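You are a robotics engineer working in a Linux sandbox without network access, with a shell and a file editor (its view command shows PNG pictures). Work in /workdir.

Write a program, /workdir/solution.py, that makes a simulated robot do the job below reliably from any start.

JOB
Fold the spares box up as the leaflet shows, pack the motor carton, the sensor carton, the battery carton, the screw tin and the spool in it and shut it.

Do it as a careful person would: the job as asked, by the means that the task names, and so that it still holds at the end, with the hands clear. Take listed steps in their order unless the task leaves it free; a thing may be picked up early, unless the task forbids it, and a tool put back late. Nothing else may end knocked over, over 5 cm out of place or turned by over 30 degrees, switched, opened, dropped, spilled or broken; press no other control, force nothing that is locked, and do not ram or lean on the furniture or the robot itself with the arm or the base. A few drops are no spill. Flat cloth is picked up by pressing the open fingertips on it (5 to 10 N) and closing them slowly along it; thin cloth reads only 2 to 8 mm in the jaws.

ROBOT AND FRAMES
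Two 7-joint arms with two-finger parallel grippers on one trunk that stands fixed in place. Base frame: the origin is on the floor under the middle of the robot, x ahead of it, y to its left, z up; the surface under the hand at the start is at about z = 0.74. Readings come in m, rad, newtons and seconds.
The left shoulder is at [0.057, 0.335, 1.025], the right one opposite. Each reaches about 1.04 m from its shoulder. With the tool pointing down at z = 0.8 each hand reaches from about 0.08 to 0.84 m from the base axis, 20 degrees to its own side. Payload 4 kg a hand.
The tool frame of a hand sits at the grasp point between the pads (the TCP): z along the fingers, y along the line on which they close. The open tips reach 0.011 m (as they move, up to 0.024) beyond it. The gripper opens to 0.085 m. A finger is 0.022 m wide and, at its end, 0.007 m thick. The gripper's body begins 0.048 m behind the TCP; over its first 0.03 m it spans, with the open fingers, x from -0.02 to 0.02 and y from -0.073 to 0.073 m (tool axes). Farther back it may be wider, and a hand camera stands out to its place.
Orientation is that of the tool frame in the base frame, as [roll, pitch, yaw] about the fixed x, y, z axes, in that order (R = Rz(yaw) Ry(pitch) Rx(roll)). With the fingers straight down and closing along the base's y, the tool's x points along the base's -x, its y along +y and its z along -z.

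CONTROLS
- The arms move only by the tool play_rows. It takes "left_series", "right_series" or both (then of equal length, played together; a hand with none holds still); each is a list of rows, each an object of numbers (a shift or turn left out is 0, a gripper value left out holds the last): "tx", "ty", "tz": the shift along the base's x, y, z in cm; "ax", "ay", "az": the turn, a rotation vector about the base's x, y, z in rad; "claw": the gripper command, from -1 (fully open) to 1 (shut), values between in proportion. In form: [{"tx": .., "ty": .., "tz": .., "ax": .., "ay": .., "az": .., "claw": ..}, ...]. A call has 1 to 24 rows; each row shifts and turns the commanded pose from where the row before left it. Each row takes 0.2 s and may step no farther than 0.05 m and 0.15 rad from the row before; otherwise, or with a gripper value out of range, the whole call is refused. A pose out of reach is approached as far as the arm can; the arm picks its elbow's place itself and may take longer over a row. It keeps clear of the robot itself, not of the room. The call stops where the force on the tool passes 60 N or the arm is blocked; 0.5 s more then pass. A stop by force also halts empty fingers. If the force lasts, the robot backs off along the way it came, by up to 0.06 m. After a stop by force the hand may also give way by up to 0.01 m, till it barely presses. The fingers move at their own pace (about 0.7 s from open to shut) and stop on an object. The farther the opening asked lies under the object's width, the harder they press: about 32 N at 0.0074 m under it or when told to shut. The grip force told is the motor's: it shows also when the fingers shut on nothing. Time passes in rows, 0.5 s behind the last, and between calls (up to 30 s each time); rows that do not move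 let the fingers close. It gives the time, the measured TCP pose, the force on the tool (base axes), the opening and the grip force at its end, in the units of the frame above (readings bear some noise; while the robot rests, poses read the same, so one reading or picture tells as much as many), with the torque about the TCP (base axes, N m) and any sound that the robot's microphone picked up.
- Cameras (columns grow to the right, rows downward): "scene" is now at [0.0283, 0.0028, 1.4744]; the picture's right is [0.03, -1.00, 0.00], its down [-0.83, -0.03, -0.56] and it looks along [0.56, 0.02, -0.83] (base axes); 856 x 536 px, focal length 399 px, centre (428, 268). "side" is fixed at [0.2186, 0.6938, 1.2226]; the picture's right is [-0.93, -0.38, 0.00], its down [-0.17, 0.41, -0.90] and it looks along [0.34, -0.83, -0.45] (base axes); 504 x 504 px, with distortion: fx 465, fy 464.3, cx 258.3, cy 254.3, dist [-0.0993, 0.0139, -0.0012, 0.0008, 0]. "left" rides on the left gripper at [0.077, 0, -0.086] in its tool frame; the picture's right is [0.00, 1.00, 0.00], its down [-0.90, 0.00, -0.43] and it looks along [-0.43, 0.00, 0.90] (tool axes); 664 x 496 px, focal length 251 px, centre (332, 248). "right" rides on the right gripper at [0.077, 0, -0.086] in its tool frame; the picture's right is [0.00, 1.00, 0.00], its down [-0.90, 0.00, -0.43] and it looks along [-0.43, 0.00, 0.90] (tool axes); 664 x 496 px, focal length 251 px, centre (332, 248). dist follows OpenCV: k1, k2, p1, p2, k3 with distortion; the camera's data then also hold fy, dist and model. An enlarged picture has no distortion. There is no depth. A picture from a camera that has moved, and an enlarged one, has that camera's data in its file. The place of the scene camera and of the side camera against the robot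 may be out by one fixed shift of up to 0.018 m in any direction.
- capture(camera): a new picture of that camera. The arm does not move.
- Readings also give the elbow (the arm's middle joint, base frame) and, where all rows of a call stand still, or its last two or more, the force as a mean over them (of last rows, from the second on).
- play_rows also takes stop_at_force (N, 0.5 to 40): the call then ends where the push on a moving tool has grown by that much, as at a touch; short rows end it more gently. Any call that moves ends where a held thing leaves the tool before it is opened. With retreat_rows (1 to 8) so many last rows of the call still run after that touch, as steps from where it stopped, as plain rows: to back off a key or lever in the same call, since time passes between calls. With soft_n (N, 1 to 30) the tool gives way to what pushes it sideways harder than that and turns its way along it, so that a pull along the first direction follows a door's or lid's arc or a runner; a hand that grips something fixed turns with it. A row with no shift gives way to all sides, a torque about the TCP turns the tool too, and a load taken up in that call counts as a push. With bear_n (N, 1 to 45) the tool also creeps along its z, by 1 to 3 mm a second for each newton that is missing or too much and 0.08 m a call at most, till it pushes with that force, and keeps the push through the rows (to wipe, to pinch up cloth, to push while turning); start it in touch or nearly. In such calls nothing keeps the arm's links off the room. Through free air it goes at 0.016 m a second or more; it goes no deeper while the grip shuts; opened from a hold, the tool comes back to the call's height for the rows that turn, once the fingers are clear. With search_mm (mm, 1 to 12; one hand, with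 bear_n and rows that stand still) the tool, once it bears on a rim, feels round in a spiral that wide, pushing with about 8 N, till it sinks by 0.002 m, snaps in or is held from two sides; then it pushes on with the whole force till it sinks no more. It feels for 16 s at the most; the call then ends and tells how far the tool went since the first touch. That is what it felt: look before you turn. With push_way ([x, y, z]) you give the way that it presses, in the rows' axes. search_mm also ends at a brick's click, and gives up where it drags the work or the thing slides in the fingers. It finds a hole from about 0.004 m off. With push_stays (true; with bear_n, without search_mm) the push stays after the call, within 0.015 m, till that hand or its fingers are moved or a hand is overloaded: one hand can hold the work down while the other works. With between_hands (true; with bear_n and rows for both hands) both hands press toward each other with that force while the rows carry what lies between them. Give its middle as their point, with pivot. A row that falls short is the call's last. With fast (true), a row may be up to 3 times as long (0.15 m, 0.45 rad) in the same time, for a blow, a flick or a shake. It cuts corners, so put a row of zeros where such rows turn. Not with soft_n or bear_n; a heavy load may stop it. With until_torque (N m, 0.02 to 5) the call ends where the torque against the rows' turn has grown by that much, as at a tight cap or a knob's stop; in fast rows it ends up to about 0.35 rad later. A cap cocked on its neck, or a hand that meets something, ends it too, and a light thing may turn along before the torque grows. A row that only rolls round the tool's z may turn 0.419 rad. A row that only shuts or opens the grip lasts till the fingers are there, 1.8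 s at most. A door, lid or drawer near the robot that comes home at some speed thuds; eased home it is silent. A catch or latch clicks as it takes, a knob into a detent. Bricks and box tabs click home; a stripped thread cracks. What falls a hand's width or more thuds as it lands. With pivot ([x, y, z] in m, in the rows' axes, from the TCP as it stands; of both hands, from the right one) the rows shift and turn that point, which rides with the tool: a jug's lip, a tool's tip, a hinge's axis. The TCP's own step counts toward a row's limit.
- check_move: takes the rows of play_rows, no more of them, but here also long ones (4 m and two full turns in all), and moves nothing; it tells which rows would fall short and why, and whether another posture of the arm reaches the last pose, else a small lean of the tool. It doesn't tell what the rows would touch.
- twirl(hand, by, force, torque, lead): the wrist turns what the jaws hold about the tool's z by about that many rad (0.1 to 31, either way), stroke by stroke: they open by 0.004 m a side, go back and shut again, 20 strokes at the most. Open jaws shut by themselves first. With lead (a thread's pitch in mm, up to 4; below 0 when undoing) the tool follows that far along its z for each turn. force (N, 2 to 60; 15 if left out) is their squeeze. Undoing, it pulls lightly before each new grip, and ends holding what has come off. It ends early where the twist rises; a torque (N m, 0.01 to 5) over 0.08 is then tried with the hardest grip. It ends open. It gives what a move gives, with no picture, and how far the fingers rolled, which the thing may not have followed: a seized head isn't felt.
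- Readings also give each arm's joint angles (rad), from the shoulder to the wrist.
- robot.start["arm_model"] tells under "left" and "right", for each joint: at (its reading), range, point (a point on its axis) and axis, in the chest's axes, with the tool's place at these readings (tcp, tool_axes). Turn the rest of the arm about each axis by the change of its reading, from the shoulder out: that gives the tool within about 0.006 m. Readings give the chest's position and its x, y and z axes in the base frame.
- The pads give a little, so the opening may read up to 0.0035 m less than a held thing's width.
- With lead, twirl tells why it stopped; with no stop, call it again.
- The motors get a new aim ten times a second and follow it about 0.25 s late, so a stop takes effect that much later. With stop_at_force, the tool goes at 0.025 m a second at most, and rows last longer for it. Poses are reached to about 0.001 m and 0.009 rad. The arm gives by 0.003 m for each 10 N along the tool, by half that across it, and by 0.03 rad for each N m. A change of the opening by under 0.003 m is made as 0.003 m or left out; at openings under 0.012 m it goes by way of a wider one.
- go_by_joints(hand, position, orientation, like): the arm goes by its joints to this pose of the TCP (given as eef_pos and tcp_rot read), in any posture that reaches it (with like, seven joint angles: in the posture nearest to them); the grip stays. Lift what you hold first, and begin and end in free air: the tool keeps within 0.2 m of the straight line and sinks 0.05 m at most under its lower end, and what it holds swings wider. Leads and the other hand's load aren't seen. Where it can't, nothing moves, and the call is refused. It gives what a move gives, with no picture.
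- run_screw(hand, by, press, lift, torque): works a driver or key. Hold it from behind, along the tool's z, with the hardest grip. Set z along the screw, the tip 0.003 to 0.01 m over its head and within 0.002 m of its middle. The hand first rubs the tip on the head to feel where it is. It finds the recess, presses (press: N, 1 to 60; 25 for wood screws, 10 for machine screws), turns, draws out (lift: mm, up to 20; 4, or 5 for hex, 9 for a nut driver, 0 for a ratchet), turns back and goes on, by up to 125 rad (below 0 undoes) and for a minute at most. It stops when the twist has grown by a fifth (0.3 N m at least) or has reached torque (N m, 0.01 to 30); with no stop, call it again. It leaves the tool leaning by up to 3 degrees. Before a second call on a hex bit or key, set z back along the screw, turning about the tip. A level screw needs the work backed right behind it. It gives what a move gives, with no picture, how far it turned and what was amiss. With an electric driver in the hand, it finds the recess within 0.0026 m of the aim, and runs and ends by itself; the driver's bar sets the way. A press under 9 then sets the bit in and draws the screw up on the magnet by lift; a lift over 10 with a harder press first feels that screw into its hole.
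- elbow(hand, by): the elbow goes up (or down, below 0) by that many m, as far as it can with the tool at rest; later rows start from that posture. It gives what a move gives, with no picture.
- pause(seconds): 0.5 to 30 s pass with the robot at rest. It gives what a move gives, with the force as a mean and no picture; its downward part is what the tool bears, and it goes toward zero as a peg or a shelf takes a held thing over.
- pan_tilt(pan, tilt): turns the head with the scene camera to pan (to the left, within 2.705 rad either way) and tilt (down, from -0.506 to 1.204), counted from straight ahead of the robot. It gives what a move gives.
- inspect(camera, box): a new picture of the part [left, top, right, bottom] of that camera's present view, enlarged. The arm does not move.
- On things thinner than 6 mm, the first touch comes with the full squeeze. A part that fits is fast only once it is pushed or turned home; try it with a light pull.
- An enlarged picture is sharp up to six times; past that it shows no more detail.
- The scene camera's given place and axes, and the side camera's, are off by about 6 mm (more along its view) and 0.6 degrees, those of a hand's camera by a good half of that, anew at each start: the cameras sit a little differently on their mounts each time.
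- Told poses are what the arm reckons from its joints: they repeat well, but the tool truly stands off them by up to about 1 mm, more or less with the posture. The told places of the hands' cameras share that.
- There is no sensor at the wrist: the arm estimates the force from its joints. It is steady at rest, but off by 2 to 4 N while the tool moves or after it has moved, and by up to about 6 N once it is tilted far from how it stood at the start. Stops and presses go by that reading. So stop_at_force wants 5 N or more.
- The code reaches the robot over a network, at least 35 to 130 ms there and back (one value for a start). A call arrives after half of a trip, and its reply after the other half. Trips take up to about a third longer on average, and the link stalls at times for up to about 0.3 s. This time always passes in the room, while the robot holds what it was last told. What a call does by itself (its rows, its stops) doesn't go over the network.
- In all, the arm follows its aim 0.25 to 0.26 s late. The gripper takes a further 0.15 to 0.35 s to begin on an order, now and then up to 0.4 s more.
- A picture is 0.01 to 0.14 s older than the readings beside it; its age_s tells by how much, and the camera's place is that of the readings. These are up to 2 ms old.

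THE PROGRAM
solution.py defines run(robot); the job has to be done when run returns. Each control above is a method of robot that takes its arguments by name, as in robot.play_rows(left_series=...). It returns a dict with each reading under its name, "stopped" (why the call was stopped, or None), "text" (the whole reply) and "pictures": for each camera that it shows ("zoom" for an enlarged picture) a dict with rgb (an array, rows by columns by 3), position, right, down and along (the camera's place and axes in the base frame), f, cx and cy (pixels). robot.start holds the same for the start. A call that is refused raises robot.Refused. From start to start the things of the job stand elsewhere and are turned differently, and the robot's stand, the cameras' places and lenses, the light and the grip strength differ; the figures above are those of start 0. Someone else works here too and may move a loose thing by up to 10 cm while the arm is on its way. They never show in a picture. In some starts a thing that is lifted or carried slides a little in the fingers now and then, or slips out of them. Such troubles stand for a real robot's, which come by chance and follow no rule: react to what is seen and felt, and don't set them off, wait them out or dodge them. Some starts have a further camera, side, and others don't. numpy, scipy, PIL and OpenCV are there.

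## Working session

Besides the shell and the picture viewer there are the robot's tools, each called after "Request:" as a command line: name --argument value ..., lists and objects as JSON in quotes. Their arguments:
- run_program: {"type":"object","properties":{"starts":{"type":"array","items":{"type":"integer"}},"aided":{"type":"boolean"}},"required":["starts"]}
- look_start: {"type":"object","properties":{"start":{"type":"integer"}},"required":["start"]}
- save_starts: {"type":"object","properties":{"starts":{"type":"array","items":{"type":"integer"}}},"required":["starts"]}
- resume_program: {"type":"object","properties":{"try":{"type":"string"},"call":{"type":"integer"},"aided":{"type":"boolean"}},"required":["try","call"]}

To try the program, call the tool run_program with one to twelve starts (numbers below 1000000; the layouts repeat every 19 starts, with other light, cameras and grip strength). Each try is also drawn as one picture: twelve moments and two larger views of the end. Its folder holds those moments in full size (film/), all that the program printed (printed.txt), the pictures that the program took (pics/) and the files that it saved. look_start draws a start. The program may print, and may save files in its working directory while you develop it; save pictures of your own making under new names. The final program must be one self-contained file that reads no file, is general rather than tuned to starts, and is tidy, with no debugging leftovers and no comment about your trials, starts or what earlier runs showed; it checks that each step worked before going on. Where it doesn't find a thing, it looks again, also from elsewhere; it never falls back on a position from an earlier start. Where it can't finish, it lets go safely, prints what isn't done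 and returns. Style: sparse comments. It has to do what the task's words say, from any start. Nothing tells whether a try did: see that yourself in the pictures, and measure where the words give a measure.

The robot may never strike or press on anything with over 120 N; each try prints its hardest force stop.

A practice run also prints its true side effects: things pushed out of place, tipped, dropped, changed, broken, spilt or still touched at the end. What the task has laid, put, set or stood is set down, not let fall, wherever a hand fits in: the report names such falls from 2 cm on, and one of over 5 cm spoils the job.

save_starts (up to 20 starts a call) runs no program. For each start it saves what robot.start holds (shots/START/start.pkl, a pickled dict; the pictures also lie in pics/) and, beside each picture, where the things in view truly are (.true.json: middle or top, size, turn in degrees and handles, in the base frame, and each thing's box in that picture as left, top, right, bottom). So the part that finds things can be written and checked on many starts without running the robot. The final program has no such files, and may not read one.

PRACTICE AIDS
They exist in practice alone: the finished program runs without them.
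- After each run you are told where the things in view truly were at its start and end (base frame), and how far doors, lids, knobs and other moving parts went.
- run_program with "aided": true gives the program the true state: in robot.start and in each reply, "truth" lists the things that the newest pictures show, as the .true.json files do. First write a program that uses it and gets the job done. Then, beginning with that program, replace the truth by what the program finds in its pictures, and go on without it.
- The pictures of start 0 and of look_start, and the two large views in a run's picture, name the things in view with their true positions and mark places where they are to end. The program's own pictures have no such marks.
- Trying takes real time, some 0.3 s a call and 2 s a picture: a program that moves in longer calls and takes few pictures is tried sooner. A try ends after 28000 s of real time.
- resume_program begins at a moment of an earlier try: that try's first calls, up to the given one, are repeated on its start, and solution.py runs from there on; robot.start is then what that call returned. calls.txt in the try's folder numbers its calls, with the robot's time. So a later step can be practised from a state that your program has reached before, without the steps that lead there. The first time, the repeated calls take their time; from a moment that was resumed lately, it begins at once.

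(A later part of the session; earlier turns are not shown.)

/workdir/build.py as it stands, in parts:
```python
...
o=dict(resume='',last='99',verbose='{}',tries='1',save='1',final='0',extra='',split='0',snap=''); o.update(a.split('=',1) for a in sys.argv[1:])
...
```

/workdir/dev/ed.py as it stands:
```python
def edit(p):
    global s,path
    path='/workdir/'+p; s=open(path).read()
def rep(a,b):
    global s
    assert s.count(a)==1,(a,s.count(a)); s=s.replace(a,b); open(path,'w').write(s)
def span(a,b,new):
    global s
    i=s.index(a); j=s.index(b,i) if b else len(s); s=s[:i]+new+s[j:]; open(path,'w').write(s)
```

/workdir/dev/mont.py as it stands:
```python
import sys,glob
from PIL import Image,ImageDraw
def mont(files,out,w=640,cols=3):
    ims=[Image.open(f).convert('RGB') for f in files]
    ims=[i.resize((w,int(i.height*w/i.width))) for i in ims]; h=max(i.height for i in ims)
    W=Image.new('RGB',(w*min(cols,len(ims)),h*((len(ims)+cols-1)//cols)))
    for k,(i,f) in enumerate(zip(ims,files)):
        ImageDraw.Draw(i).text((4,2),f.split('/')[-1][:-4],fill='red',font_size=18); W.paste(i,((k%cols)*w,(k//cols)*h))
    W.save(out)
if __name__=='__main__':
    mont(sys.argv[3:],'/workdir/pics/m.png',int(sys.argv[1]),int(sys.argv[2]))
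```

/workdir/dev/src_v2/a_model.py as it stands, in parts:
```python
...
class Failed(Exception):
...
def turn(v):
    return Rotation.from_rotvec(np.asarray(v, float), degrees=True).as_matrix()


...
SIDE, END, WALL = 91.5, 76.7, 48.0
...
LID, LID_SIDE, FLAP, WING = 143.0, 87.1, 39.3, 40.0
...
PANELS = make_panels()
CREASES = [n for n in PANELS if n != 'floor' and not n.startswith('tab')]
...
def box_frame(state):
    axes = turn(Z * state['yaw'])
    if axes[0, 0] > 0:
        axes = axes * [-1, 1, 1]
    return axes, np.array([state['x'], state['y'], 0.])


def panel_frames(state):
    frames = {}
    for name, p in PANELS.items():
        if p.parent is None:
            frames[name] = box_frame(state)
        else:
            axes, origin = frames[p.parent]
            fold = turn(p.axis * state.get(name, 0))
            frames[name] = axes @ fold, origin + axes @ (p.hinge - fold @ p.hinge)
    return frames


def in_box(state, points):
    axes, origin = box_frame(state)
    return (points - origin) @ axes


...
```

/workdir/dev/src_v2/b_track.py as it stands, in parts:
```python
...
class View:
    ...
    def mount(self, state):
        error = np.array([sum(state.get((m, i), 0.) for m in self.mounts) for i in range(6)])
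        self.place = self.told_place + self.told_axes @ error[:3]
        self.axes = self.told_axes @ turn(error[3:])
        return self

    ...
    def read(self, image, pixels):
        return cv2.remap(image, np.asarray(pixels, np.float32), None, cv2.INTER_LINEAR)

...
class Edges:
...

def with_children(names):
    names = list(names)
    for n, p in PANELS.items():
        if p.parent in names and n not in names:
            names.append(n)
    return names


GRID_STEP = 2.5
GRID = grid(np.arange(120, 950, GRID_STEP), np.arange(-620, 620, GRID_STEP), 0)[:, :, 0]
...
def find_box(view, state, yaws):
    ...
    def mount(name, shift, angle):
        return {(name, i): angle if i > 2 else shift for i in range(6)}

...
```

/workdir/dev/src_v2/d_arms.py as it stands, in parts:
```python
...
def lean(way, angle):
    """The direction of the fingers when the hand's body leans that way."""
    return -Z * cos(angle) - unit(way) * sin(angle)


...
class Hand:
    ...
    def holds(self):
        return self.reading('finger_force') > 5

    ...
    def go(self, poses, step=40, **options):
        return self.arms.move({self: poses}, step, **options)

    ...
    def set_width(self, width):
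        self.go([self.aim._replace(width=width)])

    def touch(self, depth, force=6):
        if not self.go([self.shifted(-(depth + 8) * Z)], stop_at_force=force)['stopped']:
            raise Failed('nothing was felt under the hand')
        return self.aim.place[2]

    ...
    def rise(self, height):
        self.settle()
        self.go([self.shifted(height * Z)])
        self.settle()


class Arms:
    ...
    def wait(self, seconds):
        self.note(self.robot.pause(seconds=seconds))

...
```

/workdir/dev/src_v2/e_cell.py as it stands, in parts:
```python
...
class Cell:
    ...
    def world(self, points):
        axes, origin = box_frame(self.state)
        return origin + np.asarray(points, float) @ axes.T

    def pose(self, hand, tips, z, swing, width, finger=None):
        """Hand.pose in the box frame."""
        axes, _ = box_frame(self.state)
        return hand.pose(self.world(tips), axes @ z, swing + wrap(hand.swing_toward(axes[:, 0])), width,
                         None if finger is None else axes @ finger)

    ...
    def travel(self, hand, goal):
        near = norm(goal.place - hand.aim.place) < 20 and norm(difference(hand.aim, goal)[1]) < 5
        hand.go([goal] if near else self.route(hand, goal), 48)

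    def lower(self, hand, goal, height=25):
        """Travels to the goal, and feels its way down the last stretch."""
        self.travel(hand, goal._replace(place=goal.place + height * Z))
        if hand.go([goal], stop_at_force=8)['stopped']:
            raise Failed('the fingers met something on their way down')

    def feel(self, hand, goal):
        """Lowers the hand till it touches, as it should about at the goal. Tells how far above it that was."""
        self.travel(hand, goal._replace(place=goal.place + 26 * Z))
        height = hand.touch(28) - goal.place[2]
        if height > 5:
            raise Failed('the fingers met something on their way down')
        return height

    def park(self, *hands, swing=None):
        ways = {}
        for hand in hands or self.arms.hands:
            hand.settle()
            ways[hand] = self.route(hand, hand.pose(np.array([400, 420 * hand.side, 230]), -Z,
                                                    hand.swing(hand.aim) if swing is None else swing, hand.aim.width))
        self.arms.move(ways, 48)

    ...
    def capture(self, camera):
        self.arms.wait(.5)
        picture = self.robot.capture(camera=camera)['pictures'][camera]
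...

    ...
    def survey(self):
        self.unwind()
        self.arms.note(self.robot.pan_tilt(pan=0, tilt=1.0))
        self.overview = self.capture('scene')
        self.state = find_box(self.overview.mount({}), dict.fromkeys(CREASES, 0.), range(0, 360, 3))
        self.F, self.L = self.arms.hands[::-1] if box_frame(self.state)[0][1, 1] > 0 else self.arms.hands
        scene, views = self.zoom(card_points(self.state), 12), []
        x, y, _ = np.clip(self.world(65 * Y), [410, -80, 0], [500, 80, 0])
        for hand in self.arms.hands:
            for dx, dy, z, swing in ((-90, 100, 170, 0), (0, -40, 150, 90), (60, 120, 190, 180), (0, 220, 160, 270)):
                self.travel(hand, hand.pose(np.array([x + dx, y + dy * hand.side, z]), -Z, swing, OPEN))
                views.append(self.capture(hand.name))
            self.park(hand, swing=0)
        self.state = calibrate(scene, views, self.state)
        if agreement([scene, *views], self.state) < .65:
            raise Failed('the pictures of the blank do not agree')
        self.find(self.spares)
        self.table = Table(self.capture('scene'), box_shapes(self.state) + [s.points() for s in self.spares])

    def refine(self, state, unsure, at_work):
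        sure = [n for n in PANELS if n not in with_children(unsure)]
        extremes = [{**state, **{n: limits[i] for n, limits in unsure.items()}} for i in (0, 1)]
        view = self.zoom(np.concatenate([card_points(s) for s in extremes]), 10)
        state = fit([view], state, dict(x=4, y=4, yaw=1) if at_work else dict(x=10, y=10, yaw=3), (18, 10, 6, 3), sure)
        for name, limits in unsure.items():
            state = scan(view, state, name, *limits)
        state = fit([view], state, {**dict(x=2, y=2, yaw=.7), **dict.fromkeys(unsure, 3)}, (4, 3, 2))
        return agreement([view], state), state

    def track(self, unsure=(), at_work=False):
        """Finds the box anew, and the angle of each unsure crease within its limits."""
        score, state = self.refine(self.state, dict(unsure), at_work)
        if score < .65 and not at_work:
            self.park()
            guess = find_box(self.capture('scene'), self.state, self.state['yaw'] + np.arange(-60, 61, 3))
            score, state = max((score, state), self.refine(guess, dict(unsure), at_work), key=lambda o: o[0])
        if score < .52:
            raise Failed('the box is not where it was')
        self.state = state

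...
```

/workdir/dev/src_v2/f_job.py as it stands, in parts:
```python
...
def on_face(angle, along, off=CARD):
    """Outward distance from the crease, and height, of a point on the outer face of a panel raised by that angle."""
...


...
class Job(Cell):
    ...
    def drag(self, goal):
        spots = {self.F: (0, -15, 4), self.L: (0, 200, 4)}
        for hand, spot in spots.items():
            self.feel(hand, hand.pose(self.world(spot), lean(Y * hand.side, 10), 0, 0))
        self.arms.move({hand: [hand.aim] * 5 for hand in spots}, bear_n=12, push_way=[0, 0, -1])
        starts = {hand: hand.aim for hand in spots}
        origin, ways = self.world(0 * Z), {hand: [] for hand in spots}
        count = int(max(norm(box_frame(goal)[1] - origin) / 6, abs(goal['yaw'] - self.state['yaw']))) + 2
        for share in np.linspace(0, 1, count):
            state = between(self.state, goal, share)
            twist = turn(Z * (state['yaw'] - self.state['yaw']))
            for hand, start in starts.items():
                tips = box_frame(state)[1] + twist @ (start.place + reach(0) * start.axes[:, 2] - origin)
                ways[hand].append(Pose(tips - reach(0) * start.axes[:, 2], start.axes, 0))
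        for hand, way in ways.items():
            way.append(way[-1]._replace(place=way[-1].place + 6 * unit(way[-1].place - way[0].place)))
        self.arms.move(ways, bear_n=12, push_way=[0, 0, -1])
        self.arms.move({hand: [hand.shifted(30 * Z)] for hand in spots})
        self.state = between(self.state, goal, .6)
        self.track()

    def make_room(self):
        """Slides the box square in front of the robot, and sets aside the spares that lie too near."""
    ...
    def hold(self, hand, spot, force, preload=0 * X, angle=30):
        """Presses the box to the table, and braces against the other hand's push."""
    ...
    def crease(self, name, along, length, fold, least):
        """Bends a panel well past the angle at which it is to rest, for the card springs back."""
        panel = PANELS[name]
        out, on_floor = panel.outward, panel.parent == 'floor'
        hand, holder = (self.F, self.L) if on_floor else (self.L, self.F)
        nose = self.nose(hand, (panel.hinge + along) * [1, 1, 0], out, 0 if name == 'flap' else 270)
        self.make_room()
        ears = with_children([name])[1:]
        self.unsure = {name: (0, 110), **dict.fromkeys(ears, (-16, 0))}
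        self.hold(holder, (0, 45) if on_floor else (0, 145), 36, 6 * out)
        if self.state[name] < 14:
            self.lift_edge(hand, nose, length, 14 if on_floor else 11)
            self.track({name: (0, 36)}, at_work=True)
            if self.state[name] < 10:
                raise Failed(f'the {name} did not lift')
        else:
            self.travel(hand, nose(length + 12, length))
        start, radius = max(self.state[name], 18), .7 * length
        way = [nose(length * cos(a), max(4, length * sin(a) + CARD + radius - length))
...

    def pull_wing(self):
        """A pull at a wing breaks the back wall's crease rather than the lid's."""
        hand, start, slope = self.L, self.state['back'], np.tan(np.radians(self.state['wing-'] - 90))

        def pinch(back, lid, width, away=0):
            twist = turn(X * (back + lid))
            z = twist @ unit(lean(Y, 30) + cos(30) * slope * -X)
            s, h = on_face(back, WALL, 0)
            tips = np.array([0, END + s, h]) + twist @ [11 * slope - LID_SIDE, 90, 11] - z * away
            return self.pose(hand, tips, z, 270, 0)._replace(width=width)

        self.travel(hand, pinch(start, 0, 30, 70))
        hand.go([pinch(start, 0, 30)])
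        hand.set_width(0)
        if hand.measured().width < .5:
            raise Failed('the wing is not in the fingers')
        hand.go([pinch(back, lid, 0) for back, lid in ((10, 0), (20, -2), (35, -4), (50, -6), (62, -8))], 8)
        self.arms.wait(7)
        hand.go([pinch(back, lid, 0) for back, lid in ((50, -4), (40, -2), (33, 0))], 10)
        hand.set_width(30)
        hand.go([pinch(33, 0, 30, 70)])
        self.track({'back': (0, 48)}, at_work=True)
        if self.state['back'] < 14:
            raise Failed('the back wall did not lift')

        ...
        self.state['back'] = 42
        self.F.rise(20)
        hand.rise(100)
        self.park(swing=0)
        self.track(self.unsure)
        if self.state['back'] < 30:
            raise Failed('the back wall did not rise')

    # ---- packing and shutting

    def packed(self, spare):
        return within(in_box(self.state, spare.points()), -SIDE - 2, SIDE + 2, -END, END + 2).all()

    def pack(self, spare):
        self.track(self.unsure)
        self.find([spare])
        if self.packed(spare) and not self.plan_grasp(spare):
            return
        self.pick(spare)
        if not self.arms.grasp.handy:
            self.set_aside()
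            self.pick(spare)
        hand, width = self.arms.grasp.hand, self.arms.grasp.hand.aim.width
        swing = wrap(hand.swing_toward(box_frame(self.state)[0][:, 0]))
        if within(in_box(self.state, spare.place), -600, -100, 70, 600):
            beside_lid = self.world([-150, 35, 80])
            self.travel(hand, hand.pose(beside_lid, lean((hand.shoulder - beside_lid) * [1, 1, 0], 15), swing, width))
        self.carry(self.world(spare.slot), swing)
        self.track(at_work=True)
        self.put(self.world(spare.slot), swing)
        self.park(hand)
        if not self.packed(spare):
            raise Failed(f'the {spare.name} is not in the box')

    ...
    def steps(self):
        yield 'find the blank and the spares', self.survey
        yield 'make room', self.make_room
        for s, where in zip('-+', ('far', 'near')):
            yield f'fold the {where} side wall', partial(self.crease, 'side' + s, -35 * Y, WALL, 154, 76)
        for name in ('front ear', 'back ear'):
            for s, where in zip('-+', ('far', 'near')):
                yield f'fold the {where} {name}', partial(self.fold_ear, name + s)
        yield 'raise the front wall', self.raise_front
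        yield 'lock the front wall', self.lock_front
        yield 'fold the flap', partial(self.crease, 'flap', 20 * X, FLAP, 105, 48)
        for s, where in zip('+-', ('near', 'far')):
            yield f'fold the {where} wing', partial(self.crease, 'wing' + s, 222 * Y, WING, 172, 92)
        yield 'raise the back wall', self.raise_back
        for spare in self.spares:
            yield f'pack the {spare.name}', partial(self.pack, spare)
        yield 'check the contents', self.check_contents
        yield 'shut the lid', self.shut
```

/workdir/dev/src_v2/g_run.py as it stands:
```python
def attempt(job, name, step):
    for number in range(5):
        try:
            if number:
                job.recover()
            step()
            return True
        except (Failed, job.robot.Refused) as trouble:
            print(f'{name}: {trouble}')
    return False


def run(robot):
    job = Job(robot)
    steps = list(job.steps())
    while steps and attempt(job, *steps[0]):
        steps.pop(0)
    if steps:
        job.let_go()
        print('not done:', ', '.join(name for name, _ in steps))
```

```bash
cd /workdir; ls runs/002_start0/pics | head -20; ls pics | head -50
```

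```text
000_left.json
000_left.png
000_right.json
000_right.png
000_scene.json
000_scene.png
000_side.json
000_side.png
001_zoom.json
001_zoom.png
002_zoom.json
002_zoom.png
003_zoom.json
003_zoom.png
004_zoom.json
004_zoom.png
005_zoom.json
005_zoom.png
006_zoom.json
006_zoom.png
c0.png
c1.png
ends069.png
m.png
ov0.png
ov12.png
ov18.png
ov6.png
rect0.png
```

```bash
cd /workdir && python3 dev/mont.py 500 3 runs/002_start0/pics/00[1-6]_zoom.png
```

```text
(no output)
```

View /workdir/pics/m.png

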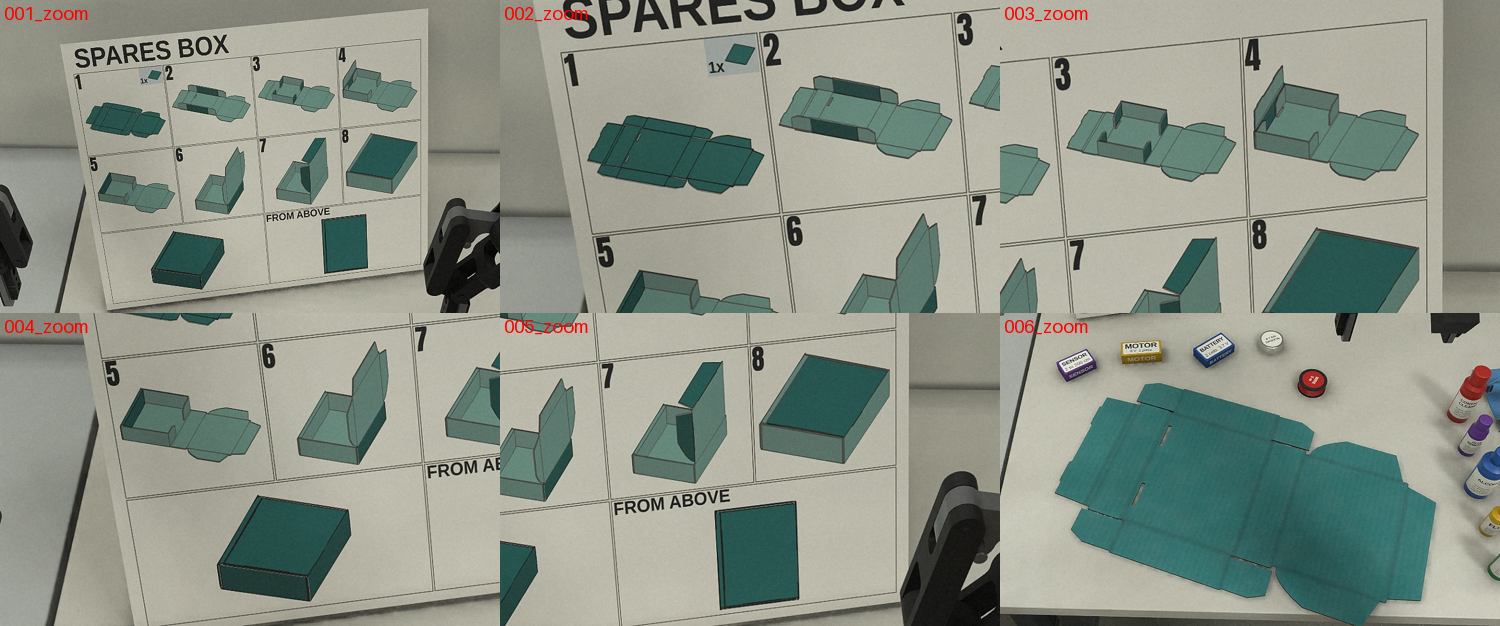

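```bash
cd /workdir
cat build.py; cat dev/dbg.py; cat dev/ed.py; ls runs/057_start31 runs/056_start20 runs/055_start7 runs/055_start3| tr '\n' ' '; grep -n 'step\|==' runs/057_start31/printed.txt | head -40
```

```text
import sys,glob,pickle,base64,zlib
o=dict(resume='',last='99',verbose='{}',tries='1',save='1',final='0',extra='',split='0',snap=''); o.update(a.split('=',1) for a in sys.argv[1:])
src=''.join(open(f).read().rstrip()+'\n\n\n' for f in sorted(glob.glob('/workdir/src/[a-f]_*.py')))
if o['final']=='1': src+=open('/workdir/src/g_run.py').read()
else:
    blob=''
    if o['resume']:
        run,i=o['resume'].split(':'); raw=open(f'/workdir/runs/{run}/state{int(i):02d}.pkl','rb').read(); blob=base64.b64encode(zlib.compress(raw)).decode(); print('resume',run,'call',pickle.loads(raw)['n'])
    src+=f"RESUME={blob!r}\nLAST={o['last']}\nVERBOSE={o['verbose']}\nTRIES={o['tries']}\nSAVE={o['save']}\nSPLIT={o['split']}\nSNAP={o['snap']!r}\n"+open('/workdir/dev/dbg.py').read()+(open(o['extra']).read() if o['extra'] else '')
open('/workdir/solution.py','w').write(src); compile(src,'solution.py','exec')
import pickle, time, base64, zlib, traceback
np.set_printoptions(suppress=True, precision=1, linewidth=200)
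NAMES={'front wall':'front','wall top':'top','inner wall':'inner','back wall':'back','lid':'lid','lid flap':'flap'}
for a,s in(('right','+'),('left','-')): NAMES.update({a+' side':'side'+s,a+' front ear':'front ear'+s,a+' back ear':'back ear'+s,a+' lid wing':'wing'+s})
def short(n): return ''.join(w[:2 if ' ' not in n else 1] for w in n.rstrip('+-').split())+(n[-1] if n[-1] in '+-' else '')
RANGE=np.array([[-3.05433, 3.05433], [-2.19911, 2.19911], [-3.05433, 3.05433], [0.03491, 2.53073], [-3.05433, 3.05433], [-2.04204, 2.04204], [-3.05433, 3.05433]])
class Spy:
    def __init__(s,robot,n=0): s.r=robot; s.start=robot.start; s.Refused=robot.Refused; s.n=n; s.truth={}; s.fresh=set(); s.take(robot.start); s.verbose=False; s.J=None; s.joints=[]; s.tight=[]
    def take(s,r):
        if r.get('truth'): s.fresh={t['name'] for t in r['truth']}; s.truth.update({t['name']:t for t in r['truth']})
    def __getattr__(s,k):
        f=getattr(s.r,k)
        def g(**kw):
            ser=[q for q in kw if q.endswith('_series')]
            if s.verbose and SPLIT and ser and len(kw)==len(ser) and len(kw[ser[0]])>SPLIT and max(abs(r.get(c,0)) for r in kw[ser[0]] for c in('tx','ty','tz'))<2.01 and max(abs(r.get('tz',0))+abs(r.get('ty',0)) for r in kw[ser[0]])>0 and s.J.arms.slow:
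                text=''
                for i in range(0,len(kw[ser[0]]),SPLIT):
                    r=g(**{q:kw[q][i:i+SPLIT] for q in ser}); text+=r['text']+'\n'
                    if r['stopped'] or 'short by' in r['text']: break
                return {**r,'text':text,'stopped':r['stopped'] and re.sub(r'row (\d+)',lambda m:'row %d'%(int(m[1])+i),r['stopped'])}
            r=f(**kw); s.n+=1; s.take(r)
            for h in('left','right'):
                if h+'_joint angles' in r:
                    q=np.array(r[h+'_joint angles']); s.joints.append((s.n,h,q)); m=np.minimum(q-RANGE[:,0],RANGE[:,1]-q)
                    if m.min()<.06 and h+'_series' in kw: s.tight.append('%d%s%d'%(s.n,h[0],m.argmin()+1))
            extra=[l for l in r['text'].split('\n') if l.startswith(('heard','stopped')) and 'stop_at_force' not in kw or 'short by' in l or 'leant' in l or 'left the' in l]
            if extra: print('  !!',s.n,[e[:170] for e in extra])
            if s.verbose and k in('play_rows','pause'):
                J=s.J; J.arms.reply=r; A=box_frame(J.state)[0]; T=s.true()
                print('   .',s.n,*['%s %s w%.0f %s'%(H,in_box(J.state,h.tips()).round().astype(int),h.measured().width,(h.reading('force')@A).round().astype(int)) for H,h in(('F',J.F),('L',J.L))],' '.join('%s=%.0f'%(short(n),T[n]) for n in s.verbose if n in T),'box %.0f %.0f'%tuple(in_box(J.state,np.array([T['x'],T['y'],0]))[:2]) if 'x' in T else '')
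                if SNAP and k=='play_rows':
                    cam=SNAP if SNAP in s.start['pictures'] else 'scene'; v=J.overview if cam=='scene' else View(cam,s.start['pictures'][cam]) if cam in s.start['pictures'] else None
                    px=v.project(J.world([0,0,30])[None])[0]; q=v.f*190/norm(J.world([0,0,30])-v.place)
                    z=s.r.inspect(camera=cam,box=[int(px[0]-q),int(px[1]-q*.63),int(px[0]+q),int(px[1]+q*.63)]); s.n+=1; s.take(z); cv2.imwrite('v%04d.png'%(s.n-1),z['pictures']['zoom']['rgb'][...,::-1])
            return r
        return g
    def true(s,fresh=False):
        T={}
        if 'spares box' not in s.truth: return T
        b=s.truth['spares box']; mir=cos(b['yaw'])>0
        T=dict(x=b['centre'][0]*1000,y=b['centre'][1]*1000,yaw=b['yaw'])
        for n,t in s.truth.items():
            if n[11:] in NAMES and 'now' in t and (n in s.fresh or not fresh):
                k=NAMES[n[11:]]
                if mir and k[-1] in '+-': k=k[:-1]+'+-'[k[-1]=='+']
                T[k]=t['now']
        return T
def pack_view(v): return dict(camera=v.camera,links=v.links,rgb=v.rgb.astype(np.uint8),position=(v.told_place+TABLE)/1000,right=v.told_axes[:,0],down=v.told_axes[:,1],along=v.told_axes[:,2],f=v.f,cx=v.centre[0]+.5,cy=v.centre[1]+.5)
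_move=Arms.move
def move(self,ways,step=40,**o): self.slow=step<30; return _move(self,ways,step,**o)
Arms.move=move
class Dev(Job):
    def zoom(self,*a,**k): self.last_view=super().zoom(*a,**k); return self.last_view
    def refine(self,before,unsure,held):
        sc,s=super().refine(before,unsure,held); T=self.robot.true(); Fr=self.robot.true(True)
        if sc<.68 or any(abs(s[n]-T.get(n,s[n]))>6 for n in unsure if n not in("top","flap")) or T and max(abs(s['x']-T['x']),abs(s['y']-T['y']))>2.5 or norm([s['x']-before['x'],s['y']-before['y']])>30:
            print(' T',self.robot.n,'%.0f %.0f %.1f'%(s['x'],s['y'],s['yaw']),'e %.1f %.1f %.1f'%(s['x']-T['x'],s['y']-T['y'],wrap(s['yaw']-T['yaw'])) if T else '','a%.2f'%sc,' '.join('%s=%.0f(%s%.0f)'%(short(n),s[n],'' if n in Fr else '~',T.get(n,-99)) for n in unsure))
        if SAVE: pickle.dump(dict(view=pack_view(self.last_view),before=before,after=s,unsure=unsure,truth=T,fresh=Fr),open('t%04d.pkl'%self.robot.n,'wb'))
        return sc,s
    def spot(self,spare,view,middle,span,least):
        got=[]; m=spare.match; spare.match=lambda *a:(got.append(m(*a)),got[-1])[1]
        try: r=super().spot(spare,view,middle,span,least)
        finally: del spare.match
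        score,place,yaw,lie=got[0]; t=self.robot.truth.get(spare.name); err=(place-np.array(t['centre'])*1000)[:2] if t else np.zeros(2)
        if (score<least+.06*(span>4) or norm(err)>4) and (r or span<150 or norm(err)<5): print(' S',self.robot.n,spare.name[:6],view.camera,span,'%.2f'%score,place.round().astype(int),'lie',spare.lies.index(lie),'e',err,'%.0f'%(0 if lie.round or not t else wrap(yaw-t['yaw'],180)))
        if SAVE and score<.45 and span<150: pickle.dump(dict(view=pack_view(view),state=self.state,name=spare.name,middle=middle,span=span,truth=t),open('s%04d.pkl'%self.robot.n,'wb'))
        return r
    def dump(self,i):
        d=dict(i=i,n=self.robot.n,state=self.state,table=self.table.__dict__,F=self.F.name,overview={**pack_view(self.overview),'rgb':None},spares=[(s.place,s.yaw,0,s.lies.index(s.lie),s.fallen) for s in self.spares],aims=[tuple(h.aim) for h in self.arms.hands],truth=self.robot.truth,extra={k:v for k,v in self.__dict__.items() if k in('goal','unsure')})
        pickle.dump(d,open('state%02d.pkl'%i,'wb'))
    def load(self,d):
        self.state=d['state']; self.table=Table.__new__(Table); self.table.__dict__=d['table']; self.__dict__.update(d['extra'])
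        self.F,self.L=self.arms.hands if d['F']=='left' else self.arms.hands[::-1]
        self.overview=View('scene',{**d['overview'],'rgb':np.zeros((536,856,3))}).mount(self.state); self.robot.n=d['n']; self.robot.truth={**d['truth'],**self.robot.truth}
        for s,k in zip(self.spares,d['spares']): s.place,s.yaw,_,n,s.fallen=(*k,0,False)[:5]; s.lie=s.lies[n]
        for h,a in zip(self.arms.hands,d['aims']): h.aim=h.aim._replace(width=a[2])
def run(robot):
    robot=Spy(robot); J=robot.J=Dev(robot); first=0; marks=[]; failed=False; J.fails=[]
    if RESUME: d=pickle.loads(zlib.decompress(base64.b64decode(RESUME))); J.load(d); first=d['i']
    for i,(name,step) in enumerate(J.steps()):
        if i<first: continue
        if i>LAST: break
        if i: J.dump(i)
        marks.append('%d:%d'%(i,robot.n)); VERBOSE and print('#',i,name[-12:],robot.n)
        robot.verbose=VERBOSE.get(i,False)
        if not attempt(J,name,step): failed=True; break
    else: i+=1
    if J.table and not failed: J.dump(i)
    pickle.dump(robot.joints,open('joints.pkl','wb')); print('tight',*robot.tight); print(*marks); print('END',i,'call',robot.n,' '.join('%s=%.0f'%(short(n),v) for n,v in robot.true().items()))
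def attempt(J,name,step):
    for k in range(TRIES):
        try:
            if k: J.recover()
            step(); return True
        except (Failed,J.robot.Refused) as e:
            print('FAILED',J.robot.n,name,':',str(e)[:200]); J.fails.append('%d %s: %s'%(J.robot.n,name,str(e)[:70]))
def edit(p):
    global s,path
    path='/workdir/'+p; s=open(path).read()
def rep(a,b):
    global s
    assert s.count(a)==1,(a,s.count(a)); s=s.replace(a,b); open(path,'w').write(s)
def span(a,b,new):
    global s
    i=s.index(a); j=s.index(b,i) if b else len(s); s=s[:i]+new+s[j:]; open(path,'w').write(s)
runs/055_start3: calls.txt film film.png pics printed.txt s0307.pkl solution.py state01.pkl state02.pkl state03.pkl state04.pkl state05.pkl state06.pkl state07.pkl state08.pkl state09.pkl state10.pkl state11.pkl state12.pkl state13.pkl state14.pkl state15.pkl state16.pkl state17.pkl state18.pkl state19.pkl state20.pkl state21.pkl t0039.pkl t0048.pkl t0056.pkl t0058.pkl t0063.pkl t0070.pkl t0076.pkl t0077.pkl t0082.pkl t0088.pkl t0094.pkl t0095.pkl t0101.pkl t0110.pkl t0111.pkl t0117.pkl t0126.pkl t0127.pkl t0134.pkl t0144.pkl t0145.pkl t0151.pkl t0160.pkl t0161.pkl t0167.pkl t0173.pkl t0178.pkl t0204.pkl t0205.pkl t0214.pkl t0219.pkl t0225.pkl t0231.pkl t0232.pkl t0237.pkl t0244.pkl t0250.pkl t0251.pkl t0256.pkl t0262.pkl t0268.pkl t0269.pkl t0274.pkl t0283.pkl t0293.pkl t0294.pkl t0305.pkl t0306.pkl t0325.pkl t0344.pkl t0363.pkl t0383.pkl t0403.pkl t0405.pkl t0426.pkl t0430.pkl  runs/055_start7: calls.txt film film.png pics printed.txt s0085.pkl s0104.pkl s0122.pkl s0138.pkl s0157.pkl s0174.pkl s0192.pkl s0208.pkl s0253.pkl s0297.pkl s0319.pkl s0341.pkl s0402.pkl s0433.pkl s0464.pkl solution.py state01.pkl state02.pkl state03.pkl state04.pkl state05.pkl state06.pkl state07.pkl state08.pkl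 state09.pkl state10.pkl state11.pkl state12.pkl state13.pkl state14.pkl state15.pkl state16.pkl state17.pkl state18.pkl state19.pkl state20.pkl state21.pkl t0039.pkl t0065.pkl t0084.pkl t0089.pkl t0096.pkl t0102.pkl t0103.pkl t0108.pkl t0114.pkl t0120.pkl t0121.pkl t0127.pkl t0136.pkl t0137.pkl t0143.pkl t0152.pkl t0155.pkl t0156.pkl t0162.pkl t0172.pkl t0173.pkl t0180.pkl t0190.pkl t0191.pkl t0197.pkl t0206.pkl t0207.pkl t0213.pkl t0219.pkl t0224.pkl t0251.pkl t0252.pkl t0278.pkl t0283.pkl t0289.pkl t0295.pkl t0296.pkl t0305.pkl t0311.pkl t0317.pkl t0318.pkl t0327.pkl t0333.pkl t0339.pkl t0340.pkl t0349.pkl t0358.pkl t0368.pkl t0369.pkl t0389.pkl t0400.pkl t0401.pkl t0420.pkl t0431.pkl t0432.pkl t0452.pkl t0462.pkl t0463.pkl t0482.pkl t0501.pkl t0503.pkl t0525.pkl t0529.pkl  runs/056_start20: calls.txt film film.png pics printed.txt s0076.pkl s0089.pkl s0320.pkl solution.py state01.pkl state02.pkl state03.pkl state04.pkl state05.pkl state06.pkl state07.pkl state08.pkl state09.pkl state10.pkl state11.pkl state12.pkl state13.pkl state14.pkl state15.pkl state16.pkl state17.pkl state18.pkl state19.pkl state20.pkl state21.pkl t0039.pkl t0067.pkl t0071.pkl t0091.pkl t0096.pkl t0102.pkl t0108.pkl t0109.pkl t0114.pkl t0120.pkl t0126.pkl t0127.pkl t0133.pkl t0142.pkl t0143.pkl t0149.pkl t0158.pkl t0159.pkl t0166.pkl t0176.pkl t0177.pkl t0183.pkl t0192.pkl t0193.pkl t0199.pkl t0205.pkl t0210.pkl t0236.pkl t0237.pkl t0246.pkl t0251.pkl t0257.pkl t0263.pkl t0264.pkl t0269.pkl t0276.pkl t0282.pkl t0283.pkl t0288.pkl t0294.pkl t0300.pkl t0301.pkl t0306.pkl t0318.pkl t0319.pkl t0324.pkl t0333.pkl t0334.pkl t0344.pkl t0356.pkl t0368.pkl t0380.pkl t0406.pkl t0418.pkl t0427.pkl t0439.pkl t0448.pkl t0460.pkl t0462.pkl t0466.pkl t0485.pkl t0489.pkl  runs/057_start31: calls.txt film film.png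 joints.pkl pics printed.txt solution.py state01.pkl state02.pkl state03.pkl state04.pkl state05.pkl state06.pkl state07.pkl state08.pkl state09.pkl state10.pkl state11.pkl state12.pkl state13.pkl state14.pkl state15.pkl state16.pkl state17.pkl state18.pkl state19.pkl state20.pkl state21.pkl t0040.pkl t0067.pkl t0071.pkl t0079.pkl t0081.pkl t0086.pkl t0093.pkl t0099.pkl t0100.pkl t0105.pkl t0111.pkl t0117.pkl t0118.pkl t0124.pkl t0133.pkl t0134.pkl t0140.pkl t0149.pkl t0150.pkl t0157.pkl t0167.pkl t0168.pkl t0174.pkl t0183.pkl t0184.pkl t0190.pkl t0196.pkl t0201.pkl t0228.pkl t0229.pkl t0238.pkl t0243.pkl t0249.pkl t0255.pkl t0256.pkl t0261.pkl t0268.pkl t0274.pkl t0275.pkl t0280.pkl t0286.pkl t0292.pkl t0293.pkl t0298.pkl t0307.pkl t0317.pkl t0318.pkl t0327.pkl t0339.pkl t0348.pkl t0360.pkl t0370.pkl t0382.pkl t0392.pkl t0404.pkl t0414.pkl t0426.pkl t0428.pkl t0432.pkl t0451.pkl 
```

```bash
cd /workdir && python3 - <<'E'
exec(open('dev/ed.py').read())
edit('src/a_model.py')
span('def panel_frames(state):','def in_box(','''def panel_frames(state):
    """A box that is 'tipped' lies on its back wall and lid, with its floor in the air."""
    def folded(axes, origin, panel, angle):
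        fold = turn(panel.axis * angle)
        return axes @ fold, origin + axes @ (panel.hinge - fold @ panel.hinge)

    frames = {'floor': folded(*box_frame(state), PANELS['back'], -state['back'] * state['tipped'])}
    for name, p in PANELS.items():
        if p.parent:
            frames[name] = folded(*frames[p.parent], p, state.get(name, 0))
    return frames


''')
edit('src/b_track.py')
span('def with_children(names):','GRID_STEP = 2.5','')
edit('src/e_cell.py')
rep("""        self.state = find_box(self.overview.mount({}), dict.fromkeys(CREASES, 0.), range(0, 360, 3))
""","""        self.state = find_box(self.overview.mount({}), dict.fromkeys([*CREASES, 'tipped'], 0.), range(0, 360, 3))
""")
rep("""        sure = [n for n in PANELS if n not in with_children(unsure)]
        extremes = [{**state, **{n: limits[i] for n, limits in unsure.items()}} for i in (0, 1)]
""","""        extremes = [{**state, **{n: limits[i] for n, limits in unsure.items()}} for i in (0, 1)]
        low, high = map(panel_frames, extremes)
        sure = [n for n in PANELS if np.allclose(low[n][0], high[n][0])]
""")
rep("""            guess = find_box(self.capture('scene'), self.state, self.state['yaw'] + np.arange(-60, 61, 3))
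            score, state = max((score, state), self.refine(guess, dict(unsure), at_work), key=lambda o: o[0])
""","""            scene = self.capture('scene')
            for tipped in (False, True) if 10 < self.state['back'] < 70 else [self.state['tipped']]:
                guess = find_box(scene, {**self.state, 'tipped': tipped}, self.state['yaw'] + np.arange(-60, 61, 3))
                score, state = max((score, state), self.refine(guess, dict(unsure), at_work), key=lambda o: o[0])
""")
edit('src/f_job.py')
rep("""        spots = {self.F: (0, -15, 4), self.L: (0, 200, 4)}
        for hand, spot in spots.items():
            self.feel(hand, hand.pose(self.world(spot), lean(Y * hand.side, 10), 0, 0))
""","""        tipped = self.state['tipped']
        spots = {self.F: (0, 145 if tipped else -15, 4), self.L: (0, 240 if tipped else 200, 4)}
        for hand, spot in spots.items():
            self.feel(hand, hand.pose(self.world(spot), lean(Y * hand.side, 22 if tipped else 10), 0, 0))
""")
rep("""        ears = with_children([name])[1:]
        self.unsure = {name: (0, 110), **dict.fromkeys(ears, (-16, 0))}
        self.hold(holder, (0, 45) if on_floor else (0, 145), 36, 6 * out)
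""","""        ears = [n for n, p in PANELS.items() if p.parent == name]
        self.unsure = {name: (0, 110), **dict.fromkeys(ears, (-16, 0))}
        if on_floor:
            self.hold(holder, (0, 45), 36, 6 * out)
        else:
            self.unsure['back'], self.state['tipped'] = (25, 60), True
            self.hold(holder, (-along[0], 145), 36, 6 * out, 22)
""")
span("    def pull_wing(self):","    # ---- packing and shutting",'''    def fold_back(self):
        """The back wall is held flat and the tray is tipped up against it, so that the lid stays on the table."""
        hand = self.F
        nose = self.nose(hand, END * Y, -Y, 0)
        self.make_room()
        self.unsure, self.state['tipped'] = {'back': (0, 60)}, True
        self.hold(self.L, (0, 108), 36, -6 * Y, 40)
        if self.state['back'] < 14:
            self.lower(hand, nose(166, 10, 10), 50)
            hand.go([nose(*on_face(a, 146, -8), 10) for a in (0, 0, *range(0, 53, 4))], 10)
            self.arms.wait(2)
            hand.go([nose(172, 145, 10)], 15)
            self.track({'back': (0, 36)}, at_work=True)
            if self.state['back'] < 12:
                raise Failed('the tray did not lift')
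        start = self.state['back']
        self.travel(hand, nose(*on_face(start, 185, 18), 45))
        arc = [nose(*on_face(a, 137), 45) for a in np.linspace(start + 8, 93, 10)]
        hand.go([nose(*on_face(start, 140, 18), 45)] + arc, 15)
        self.arms.wait(10)
        hand.go([nose(*on_face(a, r), 45) for a, r in ((80, 137), (65, 137), (50, 137), (40, 140), (40, 200))], 20)
        self.state['back'] = 48
        self.L.rise(20)
        self.park(swing=0)
        self.track(self.unsure)
        if self.state['back'] < 35:
            raise Failed(f"the back wall rests at {self.state['back']:.0f} degrees")

    def set_down(self):
        """The tray is taken by its front wall and set on its floor, which lifts the lid."""
        hand, start = self.L, self.state['back']

        def pinch(angle, width, away=0):
            s, h = on_face(angle, 150, -26 - away)
            return self.pose(hand, (45, END - s, h), lean(Y, angle), 0, 0)._replace(width=width)

        self.unsure = {'back': (25, 60)}
        self.travel(hand, pinch(start, 45, 45))
        hand.go([pinch(start, 45)], 15)
        hand.set_width(5)
        if not hand.holds():
            raise Failed('the front wall is not in the fingers')
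        hand.go([pinch(a, 5) for a in np.linspace(start, 3, 8)], 8)
        hand.touch(10, 5)
        hand.set_width(30)
        hand.rise(70)
        self.state['tipped'] = False
        self.park(swing=0)
        self.track(self.unsure)
        if self.state['tipped']:
            raise Failed('the box does not stand on its floor')

''')
rep("""    def pack(self, spare):
        self.track(self.unsure)
""","""    def pack(self, spare):
        self.track(self.unsure)
        if self.state['tipped']:
            self.set_down()
""")
rep("""        yield 'fold the flap', partial(self.crease, 'flap', 20 * X, FLAP, 105, 48)
""","""        yield 'fold the back wall', self.fold_back
        yield 'fold the flap', partial(self.crease, 'flap', 25 * X, FLAP, 105, 48)
""")
rep("""        yield 'raise the back wall', self.raise_back
""","")
edit('dev/dbg.py')
rep("self.state=d['state']; ","self.state={'tipped':0,**d['state']}; ")
E
grep -n with_children src/*.py; python3 build.py resume=057_start31:10 last=10 verbose="{10:['back','lid','front']}" split=4
```

```text
resume 057_start31 call 228
```

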